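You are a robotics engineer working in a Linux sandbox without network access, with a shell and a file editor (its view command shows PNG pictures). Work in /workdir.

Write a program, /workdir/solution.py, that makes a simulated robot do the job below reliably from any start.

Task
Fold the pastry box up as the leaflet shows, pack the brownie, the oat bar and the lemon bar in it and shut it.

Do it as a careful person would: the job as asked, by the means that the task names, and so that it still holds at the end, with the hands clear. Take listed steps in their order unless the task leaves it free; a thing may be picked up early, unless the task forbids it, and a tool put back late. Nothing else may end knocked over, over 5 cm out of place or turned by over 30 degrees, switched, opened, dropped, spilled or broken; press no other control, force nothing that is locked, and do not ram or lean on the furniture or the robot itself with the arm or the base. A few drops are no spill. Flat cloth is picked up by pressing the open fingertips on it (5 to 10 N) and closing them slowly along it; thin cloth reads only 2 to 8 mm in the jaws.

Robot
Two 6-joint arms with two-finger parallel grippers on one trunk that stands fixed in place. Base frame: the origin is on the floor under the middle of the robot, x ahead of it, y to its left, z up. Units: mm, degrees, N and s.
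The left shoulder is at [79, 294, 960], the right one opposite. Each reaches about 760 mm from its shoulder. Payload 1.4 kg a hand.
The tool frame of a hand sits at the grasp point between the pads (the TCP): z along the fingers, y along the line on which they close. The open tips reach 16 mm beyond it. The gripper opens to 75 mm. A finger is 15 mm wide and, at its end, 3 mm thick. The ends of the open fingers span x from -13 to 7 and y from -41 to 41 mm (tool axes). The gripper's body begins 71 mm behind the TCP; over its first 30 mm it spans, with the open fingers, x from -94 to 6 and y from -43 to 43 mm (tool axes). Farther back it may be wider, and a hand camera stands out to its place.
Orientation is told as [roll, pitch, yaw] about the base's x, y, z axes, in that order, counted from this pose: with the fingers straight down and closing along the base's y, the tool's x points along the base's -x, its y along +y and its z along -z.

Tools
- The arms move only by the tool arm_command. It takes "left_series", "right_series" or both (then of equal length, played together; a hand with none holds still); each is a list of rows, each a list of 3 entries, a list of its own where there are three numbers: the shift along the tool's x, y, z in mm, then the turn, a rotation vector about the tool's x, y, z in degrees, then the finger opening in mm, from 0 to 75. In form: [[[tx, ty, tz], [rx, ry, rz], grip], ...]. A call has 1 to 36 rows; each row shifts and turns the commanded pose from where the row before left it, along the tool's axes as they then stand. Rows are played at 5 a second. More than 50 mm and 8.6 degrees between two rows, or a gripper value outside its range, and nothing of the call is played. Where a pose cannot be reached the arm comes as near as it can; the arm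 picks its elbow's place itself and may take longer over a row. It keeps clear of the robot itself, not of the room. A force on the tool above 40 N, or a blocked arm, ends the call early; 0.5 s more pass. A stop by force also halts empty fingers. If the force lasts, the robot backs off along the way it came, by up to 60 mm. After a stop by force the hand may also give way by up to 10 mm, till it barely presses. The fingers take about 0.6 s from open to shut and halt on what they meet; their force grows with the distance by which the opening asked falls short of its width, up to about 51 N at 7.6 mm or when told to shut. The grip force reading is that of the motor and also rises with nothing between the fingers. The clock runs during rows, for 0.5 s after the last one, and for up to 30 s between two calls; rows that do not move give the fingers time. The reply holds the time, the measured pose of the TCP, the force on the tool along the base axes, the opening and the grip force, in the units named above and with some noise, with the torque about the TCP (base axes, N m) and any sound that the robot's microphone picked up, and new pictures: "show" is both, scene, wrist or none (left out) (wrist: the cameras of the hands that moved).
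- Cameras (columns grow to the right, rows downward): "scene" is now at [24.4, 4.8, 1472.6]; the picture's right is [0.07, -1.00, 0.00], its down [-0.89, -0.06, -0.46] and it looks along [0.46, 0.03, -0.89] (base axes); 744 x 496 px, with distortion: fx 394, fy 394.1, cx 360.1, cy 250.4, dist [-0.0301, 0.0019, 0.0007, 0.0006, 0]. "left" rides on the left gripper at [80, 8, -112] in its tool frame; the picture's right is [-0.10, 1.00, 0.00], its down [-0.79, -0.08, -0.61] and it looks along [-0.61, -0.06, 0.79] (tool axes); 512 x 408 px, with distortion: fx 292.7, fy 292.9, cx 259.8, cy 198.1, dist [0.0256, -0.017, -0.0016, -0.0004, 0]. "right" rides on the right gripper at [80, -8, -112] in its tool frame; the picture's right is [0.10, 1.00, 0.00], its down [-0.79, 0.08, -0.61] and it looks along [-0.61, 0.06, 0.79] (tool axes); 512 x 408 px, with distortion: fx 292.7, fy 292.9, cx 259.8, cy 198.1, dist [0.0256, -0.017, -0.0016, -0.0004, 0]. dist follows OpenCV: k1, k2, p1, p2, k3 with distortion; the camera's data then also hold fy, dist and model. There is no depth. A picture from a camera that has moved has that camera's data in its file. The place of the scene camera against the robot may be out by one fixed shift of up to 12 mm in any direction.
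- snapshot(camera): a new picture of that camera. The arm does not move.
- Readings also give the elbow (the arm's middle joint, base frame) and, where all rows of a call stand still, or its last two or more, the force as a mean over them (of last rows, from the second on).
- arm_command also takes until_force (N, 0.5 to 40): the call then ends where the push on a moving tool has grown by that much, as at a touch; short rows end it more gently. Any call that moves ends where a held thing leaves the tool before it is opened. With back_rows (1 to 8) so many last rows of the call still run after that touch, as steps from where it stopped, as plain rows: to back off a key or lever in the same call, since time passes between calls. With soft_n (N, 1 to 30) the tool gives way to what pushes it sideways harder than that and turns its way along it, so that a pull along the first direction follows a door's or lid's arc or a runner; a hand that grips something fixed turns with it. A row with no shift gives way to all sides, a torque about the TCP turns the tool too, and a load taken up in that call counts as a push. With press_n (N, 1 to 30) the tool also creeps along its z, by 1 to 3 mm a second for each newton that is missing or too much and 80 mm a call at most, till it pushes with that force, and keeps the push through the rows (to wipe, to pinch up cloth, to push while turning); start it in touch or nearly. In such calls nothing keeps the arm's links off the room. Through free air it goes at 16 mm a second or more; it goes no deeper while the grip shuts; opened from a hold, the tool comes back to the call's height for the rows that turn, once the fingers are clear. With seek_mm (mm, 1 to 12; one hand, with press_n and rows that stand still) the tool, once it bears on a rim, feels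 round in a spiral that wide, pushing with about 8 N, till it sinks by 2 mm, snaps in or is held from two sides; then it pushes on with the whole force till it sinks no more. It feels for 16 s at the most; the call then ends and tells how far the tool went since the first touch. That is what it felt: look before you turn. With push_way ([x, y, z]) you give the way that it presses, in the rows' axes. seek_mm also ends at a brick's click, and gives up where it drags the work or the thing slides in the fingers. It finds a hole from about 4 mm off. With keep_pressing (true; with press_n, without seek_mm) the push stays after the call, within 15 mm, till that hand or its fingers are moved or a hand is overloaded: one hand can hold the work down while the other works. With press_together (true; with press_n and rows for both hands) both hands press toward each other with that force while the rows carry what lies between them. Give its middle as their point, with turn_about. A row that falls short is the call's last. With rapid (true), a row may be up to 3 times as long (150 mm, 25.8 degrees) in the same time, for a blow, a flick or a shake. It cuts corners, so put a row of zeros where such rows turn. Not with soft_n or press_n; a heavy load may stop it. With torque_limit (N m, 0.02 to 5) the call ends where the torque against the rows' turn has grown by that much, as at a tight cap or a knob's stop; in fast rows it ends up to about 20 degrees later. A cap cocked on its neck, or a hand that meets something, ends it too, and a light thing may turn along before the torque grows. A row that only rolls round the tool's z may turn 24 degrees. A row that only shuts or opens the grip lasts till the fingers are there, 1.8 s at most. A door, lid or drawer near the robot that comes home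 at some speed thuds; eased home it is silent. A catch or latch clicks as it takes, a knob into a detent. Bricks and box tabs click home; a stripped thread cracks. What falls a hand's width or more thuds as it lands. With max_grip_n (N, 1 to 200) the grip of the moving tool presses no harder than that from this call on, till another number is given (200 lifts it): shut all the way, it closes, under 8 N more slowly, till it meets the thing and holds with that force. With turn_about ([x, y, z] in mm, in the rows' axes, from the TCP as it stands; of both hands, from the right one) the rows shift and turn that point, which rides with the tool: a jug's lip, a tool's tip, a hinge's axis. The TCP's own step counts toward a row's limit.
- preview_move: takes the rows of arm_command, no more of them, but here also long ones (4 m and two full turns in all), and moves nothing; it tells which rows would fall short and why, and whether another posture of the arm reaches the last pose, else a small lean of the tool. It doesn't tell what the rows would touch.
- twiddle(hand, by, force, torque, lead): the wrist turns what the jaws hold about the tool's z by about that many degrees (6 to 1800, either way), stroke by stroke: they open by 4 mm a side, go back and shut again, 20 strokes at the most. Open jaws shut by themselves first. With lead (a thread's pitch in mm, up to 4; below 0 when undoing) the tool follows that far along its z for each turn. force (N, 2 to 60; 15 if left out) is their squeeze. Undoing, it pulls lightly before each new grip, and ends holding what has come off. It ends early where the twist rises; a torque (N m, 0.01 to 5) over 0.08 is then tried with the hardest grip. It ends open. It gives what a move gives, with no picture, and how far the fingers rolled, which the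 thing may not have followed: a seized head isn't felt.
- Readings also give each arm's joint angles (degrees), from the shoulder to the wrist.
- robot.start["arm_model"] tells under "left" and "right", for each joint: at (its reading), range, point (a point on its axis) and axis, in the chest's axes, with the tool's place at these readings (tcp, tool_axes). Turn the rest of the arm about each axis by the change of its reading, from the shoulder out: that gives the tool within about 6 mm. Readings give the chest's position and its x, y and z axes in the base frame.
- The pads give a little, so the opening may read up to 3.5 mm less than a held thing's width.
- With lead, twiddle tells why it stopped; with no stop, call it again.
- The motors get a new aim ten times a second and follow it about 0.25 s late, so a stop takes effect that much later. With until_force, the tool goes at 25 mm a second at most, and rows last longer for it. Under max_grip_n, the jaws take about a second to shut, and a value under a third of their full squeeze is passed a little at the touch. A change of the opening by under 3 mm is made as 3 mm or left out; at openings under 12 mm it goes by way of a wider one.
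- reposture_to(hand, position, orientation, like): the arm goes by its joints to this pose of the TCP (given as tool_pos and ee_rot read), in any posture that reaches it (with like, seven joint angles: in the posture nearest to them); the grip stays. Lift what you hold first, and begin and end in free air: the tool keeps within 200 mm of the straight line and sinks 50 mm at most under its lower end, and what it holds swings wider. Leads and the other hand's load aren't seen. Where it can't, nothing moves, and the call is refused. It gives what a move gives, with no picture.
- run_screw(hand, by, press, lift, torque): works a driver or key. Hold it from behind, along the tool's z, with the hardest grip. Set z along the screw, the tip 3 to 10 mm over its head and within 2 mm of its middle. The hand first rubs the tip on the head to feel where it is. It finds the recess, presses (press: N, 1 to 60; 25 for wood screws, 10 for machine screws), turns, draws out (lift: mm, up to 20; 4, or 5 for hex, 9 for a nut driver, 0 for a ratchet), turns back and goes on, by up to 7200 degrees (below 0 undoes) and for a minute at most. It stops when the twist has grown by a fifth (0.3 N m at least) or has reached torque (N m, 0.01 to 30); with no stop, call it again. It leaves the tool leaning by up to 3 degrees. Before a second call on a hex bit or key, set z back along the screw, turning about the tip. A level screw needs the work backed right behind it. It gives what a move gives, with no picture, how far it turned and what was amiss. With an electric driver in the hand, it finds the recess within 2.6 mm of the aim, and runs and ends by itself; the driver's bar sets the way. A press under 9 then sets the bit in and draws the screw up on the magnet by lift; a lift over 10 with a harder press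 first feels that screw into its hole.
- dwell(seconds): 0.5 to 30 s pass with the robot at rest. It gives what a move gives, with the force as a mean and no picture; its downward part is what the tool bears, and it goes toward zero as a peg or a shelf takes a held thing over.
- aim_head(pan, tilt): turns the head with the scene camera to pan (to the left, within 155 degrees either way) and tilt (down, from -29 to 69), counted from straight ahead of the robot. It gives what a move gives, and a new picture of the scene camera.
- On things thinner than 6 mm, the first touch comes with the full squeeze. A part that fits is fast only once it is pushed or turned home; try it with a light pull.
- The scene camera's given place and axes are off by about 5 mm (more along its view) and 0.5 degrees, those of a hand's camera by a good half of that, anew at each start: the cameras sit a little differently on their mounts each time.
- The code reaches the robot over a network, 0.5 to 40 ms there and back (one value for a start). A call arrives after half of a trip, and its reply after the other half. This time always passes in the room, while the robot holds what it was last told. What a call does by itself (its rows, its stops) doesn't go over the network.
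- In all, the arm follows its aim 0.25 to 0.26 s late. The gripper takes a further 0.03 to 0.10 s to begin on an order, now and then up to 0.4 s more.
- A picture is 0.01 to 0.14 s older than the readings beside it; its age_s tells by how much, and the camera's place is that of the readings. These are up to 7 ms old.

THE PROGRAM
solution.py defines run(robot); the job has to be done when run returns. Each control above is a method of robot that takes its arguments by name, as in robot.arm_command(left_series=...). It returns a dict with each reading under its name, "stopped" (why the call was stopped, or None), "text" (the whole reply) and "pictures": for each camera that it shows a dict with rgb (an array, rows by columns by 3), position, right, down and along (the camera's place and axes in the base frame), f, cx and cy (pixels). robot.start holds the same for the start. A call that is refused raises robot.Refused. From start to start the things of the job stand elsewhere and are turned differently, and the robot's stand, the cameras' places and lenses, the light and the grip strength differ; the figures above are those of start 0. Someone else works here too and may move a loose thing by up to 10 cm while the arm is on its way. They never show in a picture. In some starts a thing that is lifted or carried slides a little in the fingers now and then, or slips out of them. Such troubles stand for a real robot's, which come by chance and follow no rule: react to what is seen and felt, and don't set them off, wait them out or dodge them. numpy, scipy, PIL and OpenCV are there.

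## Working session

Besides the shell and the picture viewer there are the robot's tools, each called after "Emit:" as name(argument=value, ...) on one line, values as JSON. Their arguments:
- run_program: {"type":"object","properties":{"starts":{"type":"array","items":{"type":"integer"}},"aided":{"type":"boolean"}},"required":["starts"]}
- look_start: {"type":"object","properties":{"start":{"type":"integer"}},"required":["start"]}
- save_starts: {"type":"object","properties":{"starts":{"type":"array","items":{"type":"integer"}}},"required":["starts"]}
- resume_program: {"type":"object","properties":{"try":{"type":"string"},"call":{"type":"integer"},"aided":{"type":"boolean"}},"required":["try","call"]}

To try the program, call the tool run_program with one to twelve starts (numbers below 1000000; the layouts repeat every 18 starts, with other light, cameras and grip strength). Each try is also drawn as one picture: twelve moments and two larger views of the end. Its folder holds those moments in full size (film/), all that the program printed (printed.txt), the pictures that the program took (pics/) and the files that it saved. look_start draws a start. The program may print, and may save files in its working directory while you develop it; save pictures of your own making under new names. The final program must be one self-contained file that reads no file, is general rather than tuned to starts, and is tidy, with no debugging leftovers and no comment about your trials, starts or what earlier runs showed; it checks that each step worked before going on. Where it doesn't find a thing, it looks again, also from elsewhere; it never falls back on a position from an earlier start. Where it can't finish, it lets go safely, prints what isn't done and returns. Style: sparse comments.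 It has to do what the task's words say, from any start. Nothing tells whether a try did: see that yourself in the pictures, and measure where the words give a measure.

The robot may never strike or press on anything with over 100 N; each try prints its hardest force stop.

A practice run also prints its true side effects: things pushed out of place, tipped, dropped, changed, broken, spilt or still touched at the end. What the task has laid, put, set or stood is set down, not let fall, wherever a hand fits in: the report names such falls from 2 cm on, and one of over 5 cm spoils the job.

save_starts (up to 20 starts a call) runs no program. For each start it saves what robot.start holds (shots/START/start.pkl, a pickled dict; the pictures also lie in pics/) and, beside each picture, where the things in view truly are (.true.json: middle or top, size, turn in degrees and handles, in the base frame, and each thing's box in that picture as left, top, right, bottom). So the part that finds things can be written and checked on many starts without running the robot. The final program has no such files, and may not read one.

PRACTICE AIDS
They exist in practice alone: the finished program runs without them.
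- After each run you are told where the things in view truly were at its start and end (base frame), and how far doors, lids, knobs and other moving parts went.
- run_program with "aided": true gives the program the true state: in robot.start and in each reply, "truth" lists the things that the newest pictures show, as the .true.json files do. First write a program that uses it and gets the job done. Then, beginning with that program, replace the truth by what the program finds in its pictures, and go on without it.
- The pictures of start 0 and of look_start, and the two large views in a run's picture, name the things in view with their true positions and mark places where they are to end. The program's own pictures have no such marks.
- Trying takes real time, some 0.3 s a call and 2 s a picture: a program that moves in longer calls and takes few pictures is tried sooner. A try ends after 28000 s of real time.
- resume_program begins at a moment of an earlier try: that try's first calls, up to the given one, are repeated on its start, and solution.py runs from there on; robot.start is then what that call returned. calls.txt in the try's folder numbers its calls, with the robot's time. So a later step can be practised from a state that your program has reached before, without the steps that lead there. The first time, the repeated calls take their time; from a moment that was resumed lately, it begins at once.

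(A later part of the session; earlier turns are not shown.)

```bash
cd /workdir && cat src/f_rig.py
```

```text
# ---------------------------------------------------------------- moving the robot

class Stopped(Failed):
    pass


class Slipped(Failed):
    pass


def read_pose(reading, side):
    R = Rotation.from_euler('xyz', reading[side + '_ee_rot'], degrees=True).as_matrix()
    return frame(reading[side + '_tool_pos'], R) @ DOWN


class Hand:
    """Keeps an arm's aim and translates between true and read poses."""
    # Unknowns: joint offsets, joint give under weight, the arm's base, the camera's mount.
    USUAL = np.array([0] * 6 + [0.03, 0.12, 0.32, 0.05] + [0, 0, 0, 0.15, -0.5] + [0] * 6, float)
    SPREAD = np.array([1, 1, 1, 2.5, 2.5, 2.5] + [0.05, 0.12, 0.12, 0.15] + [14, 12, 5, 0.4, 0.5] + [3, 3, 5, 0.3, 0.3, 0.3])

    def __init__(self, side, reading):
        self.side = side
        self.command = read_pose(reading, side)
        self.lens = inv(self.command) @ View(reading['pictures'][side]).told
        self.grip = float(np.clip(reading[side + '_opening'], 0, 75))
        self.shots, self.tips = [], []
        self.adopt(np.zeros(len(self.SPREAD)))

    def adopt(self, errors):
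        self.errors = errors
        x = errors + self.USUAL
        root = frame(shoulder_of(self.side))
        self.offset, self.flex = x[:6], np.r_[0, x[6:10], 0]
        self.base = root @ nudge(np.r_[x[10:15], 0]) @ inv(root)
        self.mount = self.lens @ nudge(x[15:])

    def bend(self, q):
        return self.offset + self.flex * gravity_levers(self.side, q)

    def joints(self, T):
        return joints_for(self.side, inv(self.base) @ T)

    def pose(self, q):
        return self.base @ skeleton(self.side, q)[0]

    def true(self, read):
        q = joints_for(self.side, read)
        return self.pose(q + self.bend(q))

    def as_read(self, T):
        q = self.joints(T)
        if (q[..., 2] < FORE_BEND + 3).any():
            raise Failed(f'the {self.side} hand cannot reach that far')
        return skeleton(self.side, q - self.bend(q - self.bend(q)))[0]

    def leaning(self, T, force, point):
        """The aim at which the soft joints hold the tool at T while its point presses with that force."""
        def place(q):
            return origin(self.pose(q) @ frame(point))

        q = self.joints(T)
        torque = vec(*(((place(q + d) - place(q)) * force).sum(-1) for d in np.eye(6) * 0.01)) / math.radians(10)
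        self.as_read(T)
        return self.pose(q + JOINT_GIVE * torque)

    def spheres(self, T, opening):
        return apply(self.base, arm_spheres(self.side, self.joints(T), opening))

    @property
    def aim(self):
        return self.true(self.command)


class Rig:
    def __init__(self, robot):
        self.robot, self.reading = robot, robot.start
        self.hands = {side: Hand(side, robot.start) for side in SIDE}
        self.head_shift, self.head_error = np.eye(4), np.eye(4)
        self.heard = ''

    def pose(self, side):
        return self.hands[side].true(read_pose(self.reading, side))

    def opening(self, side):
        return self.reading[side + '_opening']

    def squeeze(self, side):
        return self.reading[side + '_gripper_force']

    def spheres(self, side):
        return self.hands[side].spheres(self.pose(side), self.opening(side))

    def play(self, paths, grips=None, carrying=False, **options):
        """Plays true poses, one a row; a grip is one number or one a row. Short lists stay at their last entry."""
        paths = {side: join(path) for side, path in paths.items()}
        grips = {side: np.atleast_1d((grips or {}).get(side, hand.grip)).clip(0, 75) for side, hand in self.hands.items()}
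        count = max(len(a) for a in (*paths.values(), *grips.values()))

        def filled(a):
            return a[np.arange(count).clip(0, len(a) - 1)]

        aims = {side: filled(paths.get(side, join(hand.aim))) for side, hand in self.hands.items()}
        grips = {side: filled(grips[side]) for side in SIDE}
        if arm_gap(*(self.hands[side].spheres(aims[side], grips[side]) for side in SIDE)).min() < -3:
            raise Failed('the arms would meet')
        commands = {side: self.hands[side].as_read(aims[side]) for side in SIDE}
        sides, done = list(paths), 0
        for _ in range(count + 3):
            done = self.play_some(sides, commands, grips, done, options)
            why = self.reading['stopped']
            if why and 'left the tool' not in why:
                raise Stopped(why)
            if why and carrying:
                raise Slipped(why)
            if why:
                sides, done = list(SIDE), min(done, count - 1)
            if done >= count:
                return

    def play_some(self, sides, commands, grips, first, options):
        """Sends one call's worth of rows from first on, and tells with which row to go on."""
        series, source = {side: [] for side in sides}, []
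        last = {side: self.hands[side].command for side in sides}
        for i in range(first, len(commands[sides[0]])):
            parts = max(steps_between(last[side], commands[side][i], 49, 8.5) for side in sides)
            if source and len(source) + parts > 36:
                break
            for side in sides:
                way = blend(last[side], commands[side][i], np.arange(parts + 1) / parts)
                series[side] += [[list(d[:3]), list(d[3:]), float(grips[side][i])] for d in twist(inv(way[:-1]) @ way[1:])]
                last[side] = commands[side][i]
            source += [i] * parts
        self.reading = self.robot.arm_command(**{side + '_series': series[side] for side in sides}, **options)
        self.heard += self.reading.get('heard') or ''
        row = re.search(r'row (\d+)', self.reading['stopped'] or '')
        i = source[min(int(row[1]), len(source)) - 1] if row else source[-1]
        for side in sides:
            self.hands[side].command, self.hands[side].grip = commands[side][i], float(grips[side][i])
        if self.reading['stopped']:
            self.forget_aims()
        return i + 1

    def forget_aims(self):
        for side, hand in self.hands.items():
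            hand.command = read_pose(self.reading, side)

    def go(self, side, path, grip=None, force=None, point=TIP, **options):
        """Moves one hand; force is what its point is to press with."""
        path = path if force is None else self.hands[side].leaning(path, force, point)
        self.play({side: path}, None if grip is None else {side: grip}, **options)

    def set_grip(self, side, opening, rows=3, **options):
        self.go(side, self.hands[side].aim, [opening] * rows, **options)

    def wait(self, seconds):
        self.reading = self.robot.dwell(seconds=seconds)
        self.heard += self.reading.get('heard') or ''

    def settle(self, side):
        """In free air: brings a hand that was held back onto its aim."""
        command = self.hands[side].command
        distance, angle = apart(command, read_pose(self.reading, side))
        if distance > 4.5 or angle > 1.8:
            orientation = Rotation.from_matrix((command @ DOWN)[:3, :3]).as_euler('xyz', degrees=True)
            try:
                self.reading = self.robot.reposture_to(hand=side, position=list(origin(command)), orientation=list(orientation),
                                                       like=self.reading[side + '_joint angles'])
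            except self.robot.Refused as refusal:
                self.hands[side].command = read_pose(self.reading, side)
                raise Failed(f'the {side} hand is held back: {refusal}')

    def view(self, camera):
        view = View(self.reading['pictures'][camera])
        view.arms = [self.spheres(side) for side in SIDE]
        if camera == 'scene':
            view.T = self.head_shift @ view.told @ self.head_error
        else:
            view.read, view.slop = read_pose(self.reading, camera), 2.5
            view.T = self.pose(camera) @ self.hands[camera].mount
        return view

    def look(self, camera):
        self.reading = {**self.reading, 'pictures': self.robot.snapshot(camera=camera)['pictures']}
        return self.view(camera)

    def turn_head(self, pan, tilt):
        self.reading = self.robot.aim_head(pan=pan, tilt=tilt)
        return self.view('scene')


# ---------------------------------------------------------------- keeping clear
# A margin is zero where something gets too tight; it counts about one for each millimetre to spare.

ROOMY = 25
ARMS_APART = 35


class Mover(Rig):
    """Knows where things stand and moves the hands round them."""

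    def __init__(self, robot):
        super().__init__(robot)
        self.table, self.blocks, self.cakes, self.box, self.angles = np.eye(4), [], {}, None, {}
        self.busy, self.packed, self.load = set(), {}, None

    def all_cakes(self):
        return {**self.cakes, **{name: self.box @ T for name, T in self.packed.items()}}

    def room_gap(self, P, radii):
        return np.min([(block.distance(P) - radii).min(-1) for block in self.blocks] + [np.full(P.shape[:-2], 999)], 0)

    def inland(self, P):
        return apply(inv(self.table), P)[..., 1]

    def cake_gap(self, P, radii, but=None):
        cakes = self.all_cakes() if but else self.cakes
        gaps = [(cake_block(name, T).distance(P) - radii).min(-1) for name, T in cakes.items() if name != but]
        return np.min(gaps + [np.full(P.shape[:-2], 999)], 0)

    def margin(self, side, T, opening=0, box=None, angles=None, touch=(), other=None, tips=False):
        """How much room an arm has. Its fingers may meet the panels or the cake in touch, its very tips all panels."""
        hand = self.hands[side]
        q = hand.joints(T)
        read = q - hand.bend(q)
        panels = {} if box is None else {name: box @ pose for name, pose in unfold(angles).items()
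                                         if (apply(pose, PANELS[name].outline)[..., 2] > 8).any() or (origin(box)[..., 2] > TABLE + 5).any()}
        shape = np.broadcast_shapes(q.shape[:-1], np.shape(opening), *(p.shape[:-2] for p in panels.values()),
                                    () if other is None else other.shape[:-2])
        margin = np.broadcast_to(3 * (slack(read) - 2), shape).copy()
        ok = margin > -20
        margin[~ok] -= 60

        def each(a, axes):
            return np.broadcast_to(a, shape + np.shape(a)[np.ndim(a) - axes:])[ok]

        if not ok.any():
            return margin
        S = apply(hand.base, arm_spheres(side, each(q, 1), each(opening, 0)))
        believed = arm_spheres(side, each(read, 1), each(opening, 0))
        cake = next((name for name in touch if name in CAKES), None)
        first = 0 if tips else TIPS
        gaps = [margin[ok], self.room_gap(S, RADII) - 8, 2 * self.cake_gap(S, RADII, cake) - 4,
                3 * (S[:, FINGERS:, 2] - RADII[FINGERS:] - TABLE - CARD).min(1)]
        if tips:
            gaps.append(1.5 * (S[:, :FINGERS, 2] - RADII[:FINGERS] - TABLE - CARD).min(1))
        elif not cake:
            gaps.append(np.where(S[:, :2, 2] < TABLE + 9, self.inland(S[:, :2]) - 6, 999).min(1))
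        for block, P, spare in ((CHEST, S, 3), (CHEST, believed, 11), (NECK, believed, 15), (SHOULDERS[side], believed, 15)):
            gaps.append(2 * ((block.distance(P[:, :-3]) - RADII[:-3]).min(1) - spare))
        for name, pose in panels.items():
            start = FINGERS if name in touch else first
            block = Block(each(pose, 2), PANELS[name].low, PANELS[name].high)
            gaps.append(3 * (block.distance(S[:, start:-4]) - RADII[start:-4]).min(1))
        if other is not None:
            gaps.append(arm_gap(S, each(other, 2)) - ARMS_APART)
        margin[ok] = np.min(gaps, 0)
        return margin

    def free_margin(self, side, T, opening):
        margin = self.margin(side, T, opening, self.box, self.angles, self.load[1:2] if self.load else (), self.spheres(OTHER[side]), True)
        return np.minimum(margin, self.load_margin(T)) if self.load else margin

    def find_way(self, start, goal, margin, travel, spread, bias=0):
        """A path of numbers from start to goal that keeps its margin, with the margin at each point.

        travel tells how many millimetres a step in the numbers comes to.
        """
        ends = margin(np.array([start, goal]))
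        length = travel(goal - start)

        def ways(x, count):
            t = np.linspace(0, 1, count)[:, None]
            bumps = np.stack([np.interp(t, (0, 0.25, 0.75, 1), k) for k in ((0, 1, 0, 0), (0, 0, 1, 0))])
            return start + t * (goal - start) + (x.reshape(len(x), 2, 1, -1) * bumps).sum(1)

        def lack(way):
            gone = np.cumsum(travel(np.diff(way, axis=1, prepend=way[:, :1])), 1)
            left = gone[:, -1:] - gone
            wanted = np.minimum(ROOMY, np.minimum(ends[0] - 2 + 0.3 * gone, ends[1] - 2 + 0.3 * left))
            return np.maximum(wanted - margin(way), 0), gone[:, -1]

        def score(x):
            short, gone = lack(ways(x, count))
            return -short.max(1) - short.mean(1) - (gone - length) / 100

        best, dense = np.zeros(2 * len(start)), int(length / 8) + 30
        for count, wide in ((int(length / 30) + 12, 0.6), (int(length / 15) + 20, 1.5), (dense, 1)):
            if lack(ways(best[None], dense))[0].max() < (3 if wide < 1 else 12):
                break
            centre = np.tile(bias * np.ones(len(start)), 2) if wide != 1 else best
            best, _ = search(score, centre, np.tile(spread, 2) * wide, 100, 14, enough=-3)
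        way = ways(best[None], dense)[0]
        margins = margin(way)
        if margins.min() < min(0, ends.min() - 6):
            raise Failed('found no free way')
        return way, margins

    def paced(self, way, margins, travel, fastest=45):
        """Picks rows from a dense path: short ones where it is tight."""
        tight = np.min([np.pad(margins, 3, 'edge')[i:i + len(margins)] for i in range(7)], 0)
        clock = np.cumsum(travel(np.diff(way, axis=0, prepend=way[:1])) / np.clip(1.4 * tight, 10, fastest) + 1e-6)
        ticks = np.linspace(0, clock[-1], math.ceil(clock[-1]) + 1)[1:]
        return np.array([np.interp(ticks, clock, column) for column in way.T]).T

    def fly(self, side, T, opening=None):
        """Takes a free hand to T."""
        hand = self.hands[side]
        opening = hand.grip if opening is None else opening
        widest = max(opening, self.opening(side))

        def travel(dq):
            return norm(dq * (8, 6, 7, 5, 4.5, 5))

        way, margins = self.find_way(hand.joints(hand.aim), hand.joints(T), lambda q: self.free_margin(side, hand.pose(q), widest),
                                     travel, vec(14, 14, 16, 22, 14, 20), vec(0, -4, -5, 9, 0, 0))
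        self.go(side, join(hand.pose(self.paced(way, margins, travel)), T, T), opening, carrying=bool(self.load))
        self.settle(side)

    def withdraw(self, side, distance, opening=None):
        """Draws a hand back along its fingers, as far as it reaches."""
        hand = self.hands[side]
        way = back_off(hand.aim, np.linspace(0, distance, int(distance / 12) + 2))
        q = hand.joints(way)
        reached = np.cumprod(slack(q - hand.bend(q)) > 0.5).sum()
        self.go(side, way[:max(reached, 1)], opening)
        self.busy.discard(side)

    def stand_aside(self, side, points=None, avoid=None):
        """Parks a free hand where it hides none of the points and keeps away from the spheres in avoid."""
        hand = self.hands[side]
        bearing, radius, height, pitch = combinations(np.arange(-80, 71, 10), (150, 210, 280), (190, 250, 330), (0, 25)).T
        tips = shoulder_of(side) * (1, 1, 0) + vec(radius * cosd(bearing), radius * sind(bearing), TABLE + height)
        T = join(hand.aim, tip_at(tips, bearing, pitch))
        S = hand.spheres(T, 30)
        cost = 3 * np.maximum(ROOMY + 5 - self.free_margin(side, T, 30), 0) + norm(S - S[0]).mean(1) / 40
        cost[0] -= 8
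        if avoid is not None:
            cost += 2 * np.maximum(ARMS_APART + 45 - arm_gap(S[:, None], avoid.reshape(-1, len(RADII), 3)).min(1), 0)
        if points is not None:
            cost += [100 * hidden_by(centres, origin(self.eye), points).mean() for centres in S]
        if cost.argmin():
            self.fly(side, T[cost.argmin()], 0)
```

```bash
cd /workdir && cat src/g_survey.py src/h_cakes.py
```

```text
# ---------------------------------------------------------------- calibration on the flat blank

def finger_tip(view, guess):
    """The pixel of a dark fingertip that points up in the picture, in front of the card."""
    u, v = np.round(guess).astype(int)
    patch = cv2.GaussianBlur(view.rgb[v - 22:v + 30, u - 26:u + 27, 0].astype(np.float32), (0, 0), 0.6)
    bright, dark = np.median(patch[:20]), np.percentile(patch[-10:], 8)
    if dark > 0.65 * bright:
        return None
    cover = np.clip((bright - patch) / (bright - dark), 0, 1)
    solid = cv2.morphologyEx((cover > 0.5).astype(np.uint8), cv2.MORPH_OPEN, np.ones((3, 3), np.uint8))
    _, labels = cv2.connectedComponents(solid)
    low = labels[-1][labels[-1] > 0]
    if not len(low):
        return None
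    finger = labels == np.bincount(low).argmax()
    top = np.flatnonzero(finger.any(1))[0]
    cover *= cv2.dilate(finger.astype(np.uint8), np.ones((5, 5), np.uint8))
    width = cover.sum(1)
    if not 4 < top < 38 or width[top + 3] > 12:
        return None
    row = np.interp(2.5, np.maximum.accumulate(width[top - 3:top + 4]), np.arange(top - 3, top + 4))
    rows = slice(top, top + 3)
    column = (cover[rows] * np.arange(53)).sum() / cover[rows].sum()
    return vec(u - 26 + column, v - 22 + row)


def see_tips(hand, view, T, opening):
    """Fingertips that stand out against the card; T is the camera's pose in the box frame."""
    seen = []
    for point in [vec(6, 0, 16)] if opening < 4 else [vec(6, s * (opening / 2 + 0.9), 16) for s in (1, -1)]:
        guess = view.pixels(point, hand.lens)
        pixel = finger_tip(view, guess)
        around = view.rays(guess + lattice((-28, 0, 28), (-24, 0, 28))[:, :2], T)
        if pixel is not None and np.isfinite(card_distance(origin(T), around, {})).sum() > 7:
            seen.append((view, point, pixel))
    return seen


def fit_arm(hand):
    """Fits the arm's errors to its shots (read pose, camera's pose, whitening) and tips (view, point, pixel)."""
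    if not hand.shots:
        return np.inf
    read, seen, whiten = (np.array(column) for column in zip(*hand.shots))

    def errors(x):
        hand.adopt(x)
        poses = whiten @ twist(inv(seen) @ hand.true(read) @ hand.mount)[..., None]
        pixels = [(view.pixels(point, hand.mount) - pixel) / 0.8 for view, point, pixel in hand.tips]
        return np.concatenate([poses.ravel(), *pixels, x / hand.SPREAD])

    fit = least_squares(errors, hand.errors, loss='soft_l1', f_scale=3, x_scale=hand.SPREAD, max_nfev=10)
    hand.adopt(fit.x)
    return np.median(abs(fit.fun[:6 * len(read)]))


class Moved(Failed):
    pass


class Surveyor(Mover):
    """Finds the things in the room and calibrates the cameras and arms on the blank."""

    def survey(self):
        views = [self.view('scene')]
        rests = {'left': tip_at(vec(250, 380, 950), 15), 'right': tip_at(vec(200, -170, 950), 43)}
        for side in SIDE:
            self.fly(side, rests[side], 0)
        views = [self.turn_head(pan, 58) for pan in (40, 0)][::-1] + views
        self.eye = views[0].T
        for _ in range(3):
            self.map_room(views)
            self.clear_view(self.workspace())
            views = [self.look('scene')] + views
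            if self.calibrate_head(views[0]):
                break
        else:
            raise Failed('could not find the blank')
        self.map_room(views)
        self.calibrate(4, 0)
        self.anchor([self.look('scene')] + views)

    def workspace(self):
        return apply(self.table, lattice(np.arange(-350, 541, 45), np.arange(20, 440, 45)))

    def clear_view(self, points):
        points = points[~CHEST.hides(origin(self.eye), points)]
        for side in SIDE:
            if side not in self.busy:
                self.stand_aside(side, points)

    def map_room(self, views):
        for view in views:
            view.T = self.head_shift @ view.told @ self.head_error
        self.box, self.last_view = find_box(views, {}), views[0]
        plan = Plan(views)
        self.table, self.grey = find_table(plan, self.box)
        self.leaflet = find_leaflet(plan, origin(views[0].T), self.table, self.grey)
        self.blocks = furniture(self.table) + [leaflet_block(self.leaflet)]
        self.see_cakes(views, CAKES)

    def see_cakes(self, views, names):
        """Notes where these cakes lie on the table and gives those that were seen."""
        def allowed(P):
            Q, eye = apply(inv(self.table), P), origin(views[0].T)
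            ok = (abs(Q[..., 0]) < TABLE_SIZE[0] / 2) & (Q[..., 1] > 0) & (Q[..., 1] < 520) & ~self.blocks[-1].hides(eye, P, 10)
            eye, into = apply(inv(self.box), eye), apply(inv(self.box), P[ok])
            ok[ok] = card_distance(eye, unit(into - eye), self.angles) > 2000
            return ok

        found = {name: find_cake(views, name, self.grey, allowed) for name in names}
        found = {name: T for name, (T, filled) in found.items() if filled > 0.5}
        self.cakes.update(found)
        return found

    def observe(self, loose=None, views=()):
        """Finds the box anew, with the loose angles (name: how far off it may be); views are hand pictures of it."""
        box = self.box
        for attempt in range(4):
            self.clear_view(apply(box, surface(self.angles, 60)) if attempt < 2 else self.workspace())
            views = [self.look('scene'), *(views if attempt == 0 else ())]
            if attempt:
                box = find_box(views, self.angles, self.box)
            angles = self.angles
            for name, spread in (loose or {}).items():
                angles = best_angles(views, box, angles, name, spread)
            box, angles, agree, expected = fit_box(views, box, angles, loose, reaches=(12, 8, 5, 3, 3))
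            self.note('observe', box, {n: angles[n] for n in loose or {}}, agree, expected, views)
            if agree > max(40, 0.55 * expected):
                self.box, self.angles, self.last_view = box, angles, views[0]
                self.see_cakes(views[:1], [name for name, T in self.cakes.items() if gone(views[0], name, T, self.grey)])
                return
        raise Failed('lost sight of the box')

    def make_sure(self):
        """Raises if the box is no longer where it was last seen."""
        views = self.look('scene'), copy.copy(self.last_view)
        views[0].arms = views[1].arms = views[0].arms + views[1].arms
        now, then = (fit_box([view], self.box, self.angles, spread=(3, 3, 1), reaches=(5, 3, 3)) for view in views)
        distance, angle = apart(now[0], then[0])
        self.note('sure', distance, angle, now[2], then[2])
        if now[2] < 0.55 * then[2] - 8 or then[2] > 40 and (distance > 3 or angle > 1.2):
            raise Moved('the box has been moved')

    def calibrate_head(self, view):
        """Fits the scene camera's error and the blank's place to one picture of the blank."""
        box = find_box([view], {})
        T, whiten, count = locate_camera(view, inv(box) @ view.T, (4, 3))

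        def errors(x):
            seen = box @ move(x[0], x[1], 0) @ turn(Z, x[2]) @ T
            return np.r_[whiten @ twist(inv(seen) @ view.told @ nudge(x[3:])), x[3:] / (7, 7, 9, 0.5, 0.5, 0.5)]

        if count >= 120:
            self.head_error = nudge(least_squares(errors, np.zeros(9)).x[3:])
        return count >= 120

    def calibration_poses(self, side, count):
        """Free poses from which the hand's camera sees much of the blank, as different as may be."""
        hand = self.hands[side]
        x, y = combinations((-50, 0, 50), range(-150, 231, 55)).T[..., None]
        swivel, pitch, roll, height = np.array([(0, 0, 0, 70), (55, 0, 0, 70), (-55, 0, 0, 70), (0, 35, 0, 70), (30, 10, 28, 70),
                                                (-30, 10, -28, 70), (0, 18, 0, 85), (35, 25, -20, 85), (-35, 25, 20, 85),
                                                (0, 38, 0, 150), (25, 35, -15, 150), (-25, 35, 15, 150)]).T
        centre = apply(self.box, vec(x, y, 0))
        R = attitude(heading(side, centre) + swivel, pitch, roll)
        ray = apply(R, vec(-0.35, 0, 0.94))
        camera = centre + ray * ((height + 120) / ray[..., 2])[..., None]
        T = (frame(camera) @ R @ move(-80, 0, 112))[centre[:, 0, 0] > 215].reshape(-1, 4, 4)
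        T = T[(self.margin(side, T, 75, tips=True) > 24) & (hand.joints(T)[:, 1] > -20)]
        q = hand.joints(T) * (2, 2, 1, 1, 1, 0.5)
        far = norm(origin(T) - origin(self.box)) / 5 + (T[:, 2, 3] - TABLE) / 3
        chosen = list(far.argsort()[:1])
        while len(chosen) < min(count, len(T)):
            chosen.append((norm(q[:, None] - q[chosen]).min(1) - 0.5 * far).argmax())
        return T[sorted(set(chosen), key=lambda i: q[i, 5])]

    def calibrate(self, count, tips):
        """Takes so many pictures of the blank with each hand and fits the arm to all that it has taken."""
        for side in SIDE:
            hand = self.hands[side]
            for attempt in range(4):
                earlier, before = list(hand.shots), self.box
                misfit = self.take_shots(side, count + attempt)
                self.observe()
                distance, angle = apart(before, self.box)
                self.note('calibrated', side, len(hand.shots), len(hand.tips), misfit, hand.errors)
                if distance > 1.5 or angle > 0.4 or misfit > 1.2:
                    hand.shots = earlier
                    hand.adopt(0 * hand.errors)
                    fit_arm(hand)
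                elif len(hand.shots) - len(earlier) > count / 2 and len(hand.tips) >= tips:
                    break
            else:
                raise Failed(f'could not calibrate the {side} arm')

    def take_shots(self, side, count):
        hand, misfit = self.hands[side], np.inf
        poses = self.calibration_poses(side, count)
        self.stand_aside(OTHER[side], avoid=hand.spheres(poses, 75))
        for i, pose in enumerate(poses[self.free_margin(side, poses, 75) > 12]):
            self.fly(side, pose, 75 * (i % 2))
            view = self.look(side)
            guesses = [(0, 0)] if hand.shots else [(0, 0), (4, 0), (-4, 0), (0, 4), (0, -4)]
            T, whiten, points = max((locate_camera(view, inv(self.box) @ view.T @ turn(X, a) @ turn(Y, b)) for a, b in guesses),
                                    key=lambda found: found[2])
            if points >= 60:
                hand.shots.append((view.read, self.box @ T, whiten))
                hand.tips += see_tips(hand, view, T, self.opening(side))
                misfit = fit_arm(hand)
        return misfit

    def anchor(self, views):
        """Moves the scene camera's frame onto the robot's, as the arms tell it."""
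        shift = np.mean([hand.errors[10:12] for hand in self.hands.values()], 0)
        self.head_shift = move(*-shift, 0)
        for hand in self.hands.values():
            hand.adopt(np.r_[hand.errors[:10], hand.errors[10:12] - shift, hand.errors[12:]])
            hand.shots = [(read, self.head_shift @ seen, whiten) for read, seen, whiten in hand.shots]
        self.map_room(views)

    def note(self, *words):
        pass
# ---------------------------------------------------------------- moving the cakes

def grasps(name):
    """Poses of a hand that holds a cake, in the cake's frame, and their costs; pitch adds to the reach."""
    length, width, _ = CAKES[name]
    yaw, pitch = combinations(range(0, 360, 90 if length == width else 180), (0, 12, 24, 33, 41, 48)).T
    return turn(Z, yaw) @ tip_at(vec(0.35 * pitch - 11, 0, 4.5), 0, pitch, point=TOE), pitch / 8


def cake_points(name, T):
    return apply(T, combinations((-0.5, -0.17, 0.17, 0.5), (-0.5, 0, 0.5), (0.3, 1)) * CAKES[name])


def slots(name):
    """Places for a cake in the tray, clear of the lid's wings and flap, and their costs: corners are best."""
    x, y, yaw = combinations(np.linspace(-1, 1, 13), np.linspace(-1, 1, 13), (0, 90)).T
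    play = (76, 74) - np.where(yaw[:, None] == 0, CAKES[name][:2], CAKES[name][1::-1]) / 2
    return move(x * play[:, 0], 6 + y * play[:, 1], CARD) @ turn(Z, yaw), ((1 - abs(vec(x, y))) * play).sum(1) / 3


class Carrier(Surveyor):
    """Moves cakes out of the way and into the box."""

    def cake_room(self, name, T):
        """How far a cake at T keeps from the standing card and the other cakes."""
        card = surface(self.angles, 16)
        points = [apply(self.box, card[card[:, 2] > 8]), [(0, 0, 0)]]
        points += [cake_points(other, pose) for other, pose in self.all_cakes().items() if other != name]
        return cake_block(name, T).distance(np.vstack(points)).min(-1)

    def grasp_margins(self, side, name, T, grips, opening):
        poses = up(vec(0, 30, 65)) @ (T[:, None] @ grips)[:, :, None]
        return np.minimum(self.margin(side, poses, opening, self.box, self.angles, [name]).min(-1), 15)

    def best_move(self, name, targets, cost):
        """The hand and the grasp for taking a cake to one of the targets, and that target."""
        grips, effort = grasps(name)
        room = np.minimum(1.5 * self.cake_room(name, targets) - 6, 15)
        targets, cost, room = targets[room > 0], cost[room > 0], room[room > 0]
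        moves = []
        for side in SIDE:
            pick = self.grasp_margins(side, name, self.cakes[name][None], grips, 75)[0]
            for i in np.flatnonzero(pick > 0) if len(targets) else ():
                margin = np.minimum(self.grasp_margins(side, name, targets, grips[i:i + 1], CAKES[name][1] + 12)[:, 0], room)
                score = np.where(margin > 0, 1.5 * margin + pick[i] - cost - effort[i], -np.inf)
                moves.append((score.max(), side, grips[i], targets[score.argmax()]))
        best = max(moves, key=lambda found: found[0], default=[-np.inf])
        return best[1:] if np.isfinite(best[0]) else None

    def free_places(self, name, card):
        """Places on the table for a cake, and their distances from the card's points."""
        u, v, yaw = combinations(range(-480, 500, 24), range(55, 420, 24), range(0, 180, 30)).T
        T = self.table @ move(u, v, 0) @ turn(Z, yaw)
        T = T[(norm(origin(T) - (150, 0, TABLE)) < 620) & (self.room_gap(origin(T)[:, None] + 20 * Z, 0) > 50)]
        gap = cake_block(name, T).distance(np.vstack([card, apply(self.box, surface(self.angles))]) * (1, 1, 0) + TABLE * Z).min(-1)
        return T[gap > 22], gap[gap > 22]

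    def park(self, name, card):
        """Sets a cake down clear of the card's points."""
        T, gap = self.free_places(name, card)
        self.carry(name, T, norm(origin(T) - origin(self.cakes[name])) / 40 - np.minimum(gap, 110) / 4)

    def pack(self, name):
        places, cost = slots(name)
        if self.best_move(name, self.box @ places, cost) is None:
            T, gap = self.free_places(name, np.zeros((0, 3)))
            grips = grasps(name)[0]
            handy = np.max([self.grasp_margins(side, name, T, grips[::6], 75).max(1) for side in SIDE], 0)
            T, gap, handy = T[handy > 4], gap[handy > 4], handy[handy > 4]
            self.carry(name, T, norm(origin(T) - origin(self.cakes[name])) / 40 - np.minimum(gap, 50) / 4 - handy)
        self.carry(name, self.box @ places, cost)
        self.packed[name] = inv(self.box) @ self.cakes.pop(name)

    def look_closely(self, side, name):
        """Finds a cake anew with the camera of the hand over it."""
        view, near = self.look(side), origin(self.cakes[name])
        ring = near + lattice(range(-120, 121, 8), range(-120, 121, 8))
        ring = ring[view.sees(ring)]
        shades = shade_of(sample(view.colour, view.pixels(ring)))
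        grey = np.median(shades[shades[:, 1] <= np.percentile(shades[:, 1], 35)], 0)
        T, filled = find_cake([view], name, grey, lambda P: norm(P - near) < 60)
        self.note('close', name, T, origin(T) - near, filled, view)
        if filled < 0.45:
            raise Moved(f'the {name} has been moved')
        length, width, _ = CAKES[name]
        yaw = yaw_of(self.cakes[name])
        self.cakes[name] = on_table(*origin(T)[:2], yaw + wrap(yaw_of(T) - yaw, 90 if length == width else 180))

    def carry(self, name, targets, cost):
        found = self.best_move(name, targets, cost)
        if found is None:
            raise Failed(f'cannot reach the {name}')
        side, grip, target = found
        hand, width = self.hands[side], CAKES[name][1]
        self.note('carry', name, side, self.cakes[name], target)
        self.stand_aside(OTHER[side], avoid=hand.spheres(line(self.cakes[name] @ grip, up(60) @ target @ grip, 60, 30), 75))
        for _ in range(3):
            before = self.cakes[name]
            self.fly(side, up(50) @ before @ grip, 75)
            self.look_closely(side, name)
            if apart(before, self.cakes[name])[0] < 15:
                break
        T = self.cakes[name] @ grip
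        self.busy.add(side)
        self.go(side, up(vec(45, 38, 30, 22, 15, 9, 4, 1, 0)) @ T)
        self.go(side, T, [0] * 12, max_grip_n=4)
        self.note('gripped', self.opening(side), self.squeeze(side))
        if abs(self.opening(side) - width + 1) > 6:
            raise Failed(f'missed the {name}')
        self.load = side, name, grip
        lift = 70 if target[2, 3] > TABLE + 1 else 18
        self.go(side, up(vec(3, 8, 14, 18)) @ T, carrying=True)
        self.fly(side, up(lift) @ target @ grip)
        self.go(side, up(np.r_[np.arange(lift, 8, -8), 5, 2, 0, -1, -1]) @ target @ grip, carrying=True)
        self.note('lowered', self.opening(side))
        if self.opening(side) < width - 8:
            raise Slipped(f'lost the {name}')
        self.release(target, lift)

    def release(self, target, lift):
        side, name, grip = self.load
        self.set_grip(side, CAKES[name][1] + 10, 4)
        self.cakes[name], self.load = target, None
        self.go(side, up(np.linspace(4, max(lift, 40), 6)) @ target @ grip)
        self.busy.discard(side)

    def load_margin(self, T):
        """How much room the carried cake has with the hand at T."""
        _, name, grip = self.load
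        cake = T @ inv(grip)
        P = cake_points(name, cake)
        return 2 * np.min([self.cake_room(name, cake), self.room_gap(P, 0), CHEST.distance(P).min(-1), P[..., 2].min(-1) - TABLE - 11], 0)
```

```bash
cd /workdir && cat src/i_plan.py
```

```text
# ---------------------------------------------------------------- choosing how and where to work

def jaws(inner, lean, opening, flip, skew=0):
    """In a crease's frame: a hand across it with the inner fingertip at inner, leaning in over the base."""
    return frame(inner) @ turn(X, lean) @ move(0, opening / 2, 0) @ attitude(90 + 90 * flip) @ turn(Y, skew) @ frame(-TIP)


def inner_tip(opening, flip):
    return TIP + vec(0, flip * (opening / 2 + 1.5), 0)


def by_faces(x, y, way, flip, skew=0):
    """In a panel's frame: a hand that holds it by its faces, the fingers pointing that way."""
    return move(x, y, 0) @ turn(Z, way) @ turn(Y, 90) @ turn(Z, 90 * flip) @ turn(Y, skew) @ frame(-TIP)


def ramp(force, rows, more=0):
    return np.minimum(np.arange(1, rows + more + 1) / rows, 1)[:, None] * force


FRONT = turn(Z, 180)
SLANTS = np.array([(0, 0), (0, 50), (0, -50), (15, 0), (15, 45), (15, -45), (30, 0), (42, 0)], float)


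def finger_on(side, P, slant):
    """Shut fingers with their toe on P; slant holds their pitch and how far the hand is swung off the arm's line."""
    return tip_at(P, heading(side, P) + slant[..., 1], slant[..., 0], point=TOE)


class Step:
    """Something that one hand does to the box, while a helper may hold it.

    Each option has a cost and a few telling poses in the box frame; shape gives the box's angles at these.
    """
    helper, bearing = None, vec(0, 0, 0)

    def sketch(self, options, cost, poses, openings, shape, touch):
        self.options, self.cost, self.poses, self.openings = options, np.ravel(cost), poses, np.array(openings, float)
        self.shape, self.touch = shape, touch

    def swept(self):
        """Points that the raised card passes through."""
        size = self.poses.shape[:2]
        P = np.vstack([surface({name: np.broadcast_to(angle, size)[i, k] for name, angle in self.shape.items()}, 36)
                       for i in (0, -1) for k in range(size[1])])
        return np.unique(P[P[:, 2] > 15].round(), axis=0)


class Finger:
    """A helper that holds the box down with a fingertip on one of the spots."""
    opening, touch = 0, ()

    def __init__(self, angles, x, y):
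        self.shape, self.spots = dict(angles), lattice(x, y, CARD)
        self.cost = (norm(self.spots - self.spots[0])[:, None] / 40 + SLANTS[:, 0] / 15).ravel()

    def poses(self, side, boxes):
        return back_off(finger_on(side, apply(boxes, self.spots)[:, :, None], SLANTS).reshape(len(boxes), -1, 1, 4, 4), (25, 0))

    def take(self, job, side, option):
        job.press(side, self.poses(side, job.box[None])[0, option, 1], 18)

    def leave(self, job, side):
        job.go(side, up(vec(2, 8)) @ job.pose(side))
        job.withdraw(side, 22)


class WallGrip:
    """A helper that holds the locked tray by its front wall."""
    opening, touch = 16, ('front', 'top', 'inner', 'near front ear', 'far front ear')
    options = combinations((0, 35, -35), (1, -1), (0, 15, -15, 30, -30))
    cost = abs(options[:, 0]) / 15 + abs(options[:, 2]) / 6

    def __init__(self, shape):
        along, flip, skew = self.options.T
        self.shape, self.grips = shape, FRONT @ jaws(vec(along, 88.7, 28), 0, 9.5, flip, skew)

    def poses(self, side, boxes):
        return boxes[:, None, None] @ tipped(self.shape.get('tilt', 0)) @ self.grips[:, None]

    def take(self, job, side, option):
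        T = job.box @ self.grips[option]
        job.approach(side, T, 30, 45)
        job.go(side, T, [0] * 4, max_grip_n=200)
        job.note('wall', job.opening(side))
        if not 6 < job.opening(side) < 13:
            raise Failed('missed the front wall')

    def leave(self, job, side):
        job.set_grip(side, 26)
        job.withdraw(side, 45)


class Planner(Carrier):
    """Picks hands, options and the box's place for the steps, and moves the box there."""

    def rate(self, step, boxes, breadth=1):
        """For each place of the box: the margin of the best choice, its cost, hand and option, and the helper's option."""
        each, choices, places = np.arange(len(boxes)), [], boxes[:, None, None]
        P = apply(boxes, step.swept)
        room = np.min([CHEST.distance(P).min(-1) - 4, self.room_gap(P, 0) - 8, self.inland(apply(boxes, step.bearing)) - 15], 0)
        for side in SIDE:
            margins = self.margin(side, places @ step.poses, step.openings, places, step.shape, step.touch).min(-1)
            margins = np.minimum(margins, room.clip(None, ROOMY)[:, None])
            for option in np.argsort(step.cost - margins - 50 * (margins > 0))[:, :breadth if step.helper else 1].T:
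                margin, cost, hold = margins[each, option], step.cost[option], np.zeros(len(boxes), int)
                live = margin > 0
                if step.helper and live.any():
                    busy = self.hands[side].spheres(boxes[live, None] @ step.poses[option[live]], step.openings)
                    gap, hold[live] = self.rate_helper(OTHER[side], step.helper, boxes[live], busy)
                    margin[live], cost[live] = np.minimum(margin[live], gap), cost[live] + step.helper.cost[hold[live]]
                choices.append((margin, cost, np.full(len(boxes), side), option, hold))
        best = np.argmax([margin - cost + 50 * (margin > 0) for margin, cost, *_ in choices], 0)
        return [np.array(column)[best, each] for column in zip(*choices)]

    def rate_helper(self, side, helper, boxes, busy):
        """For each box, the margin of the helper's best option while the other arm takes up the busy spheres, and that option."""
        T = helper.poses(side, boxes)
        margin = self.margin(side, T, helper.opening, boxes[:, None, None], helper.shape, helper.touch).min(-1)
        i, j = np.nonzero(margin > 0)
        S = self.hands[side].spheres(T[i, j], helper.opening)
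        for k in range(busy.shape[1]):
            margin[i, j] = np.minimum(margin[i, j], arm_gap(S[:, min(k, S.shape[1] - 1)], busy[i, k]) - ARMS_APART)
        best = (np.minimum(margin, ROOMY) - helper.cost + 50 * (margin > 0)).argmax(1)
        return margin[np.arange(len(boxes)), best], best

    def can(self, step):
        return self.rate(step, self.box[None], 3)[0][0] > 1

    def box_margin(self, boxes):
        """How well the box keeps on the table and clear of the other things."""
        P = apply(boxes, surface(self.angles))
        inland = self.inland(apply(boxes, vec(0, (0, 80), 0))).min(-1)
        return np.min([self.room_gap(P, 0) - 8, self.cake_gap(P, 0) - 10, CHEST.distance(P).min(-1) - 12, inland - 35], 0)

    @contextlib.contextmanager
    def without_cakes(self):
        cakes, self.cakes = self.cakes, {}
        try:
            yield cakes
        finally:
            self.cakes = cakes

    def best_place(self, steps):
        """The place for the box that suits the first step and as many of the next as may be; cakes can be moved."""
        rng = np.random.default_rng(1)
        boxes = join(self.box, on_table(*rng.uniform((230, -200, -25), (560, 260, 85), (6000, 3)).T))
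        with self.without_cakes() as cakes:
            least = np.minimum(self.box_margin(boxes) + 8, ROOMY)
            P = apply(boxes, surface(self.angles, 60))
            liking = rng.uniform(0, 4, len(boxes)) + 6 * (np.arange(len(boxes)) == 0)
            liking -= sum(3 * (cake_block(name, T).distance(P).min(-1) < 30) for name, T in cakes.items())
            passed = 0
            for step in steps:
                order = np.argsort(-least - liking)[:(least > (8 if passed else 2)).sum()]
                margins = np.zeros(0)
                while len(margins) < len(order) and (margins > 15).sum() < (40 if step.helper else 300):
                    margins = np.r_[margins, self.rate(step, boxes[order[len(margins):len(margins) + 60]])[0]]
                if not (margins > (8 if passed else 3)).any():
                    break
                order, passed = order[:len(margins)], passed + 1
                boxes, least, liking = boxes[order], np.minimum(least[order], margins), liking[order]
        self.note('place', passed, len(steps), least.max(), (least > 8).sum(), boxes[(least + liking).argmax()])
        if not passed:
            raise Failed(f'found no place to fold the {steps[0].name}')
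        return boxes[(least + liking).argmax()]

    def box_way(self, goal):
        """Poses for the box on its way to the goal, 5 mm apart."""
        def travel(d):
            return norm(d * (1, 1, 4))

        start = vec(*origin(self.box)[:2], yaw_of(self.box))
        end = vec(*origin(goal)[:2], start[2] + wrap(yaw_of(goal) - start[2]))
        way, margins = self.find_way(start, end, lambda x: self.box_margin(on_table(*np.moveaxis(x, -1, 0))), travel, vec(30, 30, 10))
        return join(self.box, on_table(*self.paced(way, margins, travel, 5).T))

    def clear_way(self, goal, spare):
        """Parks the cakes that lie on the box's way, or within spare of its goal."""
        with self.without_cakes():
            way = apply(self.box_way(goal)[::-4], surface(self.angles, 48))
        for name in list(self.cakes):
            gaps = cake_block(name, self.cakes[name]).distance(way * (1, 1, 0) + TABLE * Z).min(-1)
            if gaps[0] < spare or gaps.min() < min(14, gaps[-1] - 3):
                self.park(name, way.reshape(-1, 3)[::3])

    def slide(self, goal):
        """Drags the blank toward the goal with a fingertip of each hand, as far as they reach."""
        boxes = self.box_way(goal)
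        flat = lattice((-125, -60, 0, 60, 125), (-190, -125, -60, 0, 60, 125, 190, 250, 310), CARD)
        eye = vec(0, 50, 1e5)
        flat = flat[abs(card_distance(eye, unit(flat - eye), self.angles) - norm(flat - eye)) < 0.5]
        while len(boxes) > 1:
            keys = boxes[np.linspace(0, len(boxes) - 1, 6).astype(int)]
            picks = []
            for side in SIDE:
                T = finger_on(side, np.swapaxes(apply(keys, flat), 0, 1)[:, None], SLANTS[:, None])
                margin = np.minimum(self.margin(side, T, 0, keys, self.angles).min(-1), 15) - SLANTS[:, 0] / 12
                spot = np.flatnonzero(margin.max(1) > 2)
                slant = margin[spot].argmax(1)
                picks.append((flat[spot], SLANTS[slant], margin[spot, slant], self.hands[side].spheres(T[spot, slant], 0)))
            (a, _, room_a, arm_a), (b, _, room_b, arm_b) = picks
            if len(a) and len(b):
                room = np.minimum(np.minimum(room_a[:, None], room_b), arm_gap(arm_a[:, None], arm_b).min(-1) - ARMS_APART)
                score = room + np.minimum(norm(a[:, None] - b), 300) / 20 - 100 * (room < 2)
                if score.max() > 0:
                    break
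            boxes = boxes[:len(boxes) * 2 // 3]
        else:
            raise Failed('found no hold to slide the box by')
        paths = {}
        for side, (spots, slants, _, _), i in zip(SIDE, picks, np.unravel_index(score.argmax(), score.shape)):
            paths[side] = finger_on(side, apply(boxes, spots[i]), slants[i])
        self.note('slide', len(boxes), boxes[-1], room.flat[score.argmax()])
        for side in SIDE:
            self.stand_aside(side, avoid=self.hands[OTHER[side]].spheres(paths[OTHER[side]][:1], 0))
        for side in SIDE:
            self.press(side, paths[side][0], 9)
        self.make_sure()
        for side, path in paths.items():
            way = unit(np.gradient(apply(path, TOE), axis=0) + 1e-9)
            paths[side] = join(self.hands[side].leaning(path, 4.5 * way - 9 * Z, TOE), path[-1], up(6) @ path[-1])
        self.box = boxes[-1]
        self.play(paths)
        for side in SIDE:
            self.withdraw(side, 30)
        self.observe()

    def drag(self, goal):
        """Drags the locked tray toward the goal by its front wall, as far as one hand reaches."""
        boxes, grip, best = self.box_way(goal), WallGrip(self.angles), []
        for side in SIDE:
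            margin = self.margin(side, grip.poses(side, boxes)[:, :, 0], 16, boxes[:, None], self.angles, grip.touch)
            least = np.minimum.accumulate(margin)
            count = (least > 3).sum(0)
            score = 5 * count + np.minimum(least[count - 1, np.arange(len(count))], 15) - grip.cost
            best.append((score.max(), side, score.argmax(), count[score.argmax()]))
        _, side, option, count = max(best)
        if count < 2:
            raise Failed('found no hold to drag the box by')
        path = boxes[:count] @ grip.grips[option]
        self.note('drag', side, count, len(boxes), boxes[count - 1])
        self.stand_aside(OTHER[side], avoid=self.hands[side].spheres(path[::4], 16))
        grip.take(self, side, option)
        self.box = boxes[count - 1]
        self.go(side, join(path, path[-1]))
        grip.leave(self, side)
        self.observe()

    def approach(self, side, T, opening, distance=30, check=True):
        """Flies a hand to a place behind T, makes sure that the box is still there, and goes in along the fingers."""
        self.fly(side, back_off(T, distance), opening)
        if check:
            self.make_sure()
        self.busy.add(side)
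        self.go(side, back_off(T, [d for d in (70, 55, 42, 30, 20, 13, 8, 4, 1.5, 0) if d < distance]))

    def press(self, side, T, force):
        self.approach(side, T, 0, 25, check=False)
        self.go(side, T, force=ramp(-force * Z, 5, 1), point=TOE)

    def place_for(self, steps):
        """Moves the box until the first step can be done, and as many of the next as may be."""
        goal = self.best_place(steps)
        for _ in range(5):
            distance, angle = apart(self.box, goal)
            there = distance < 20 and angle < 6
            if there and self.can(steps[0]):
                return
            with self.without_cakes():
                cramped = there and self.can(steps[0])
            self.clear_way(goal, 110 if cramped else 25)
            if not cramped:
                (self.drag if locked(self.angles) else self.slide)(goal)
        raise Failed('could not move the box into reach')

    def perform(self, step):
        (margin,), _, (side,), (option,), (hold,) = self.rate(step, self.box[None], 3)
        self.note(type(step).__name__, step.name, side, step.options[option], margin)
        other = OTHER[side]
        if step.helper:
            self.stand_aside(side, avoid=self.hands[other].spheres(step.helper.poses(other, self.box[None])[0, hold], 0))
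            step.helper.take(self, other, hold)
        else:
            self.stand_aside(other, avoid=self.hands[side].spheres(self.box @ step.poses[option], step.openings))
        loose = step.do(self, side, *step.options[option])
        views = [self.look(side)]
        if other in self.busy:
            step.helper.leave(self, other)
        self.observe(loose, views)
```

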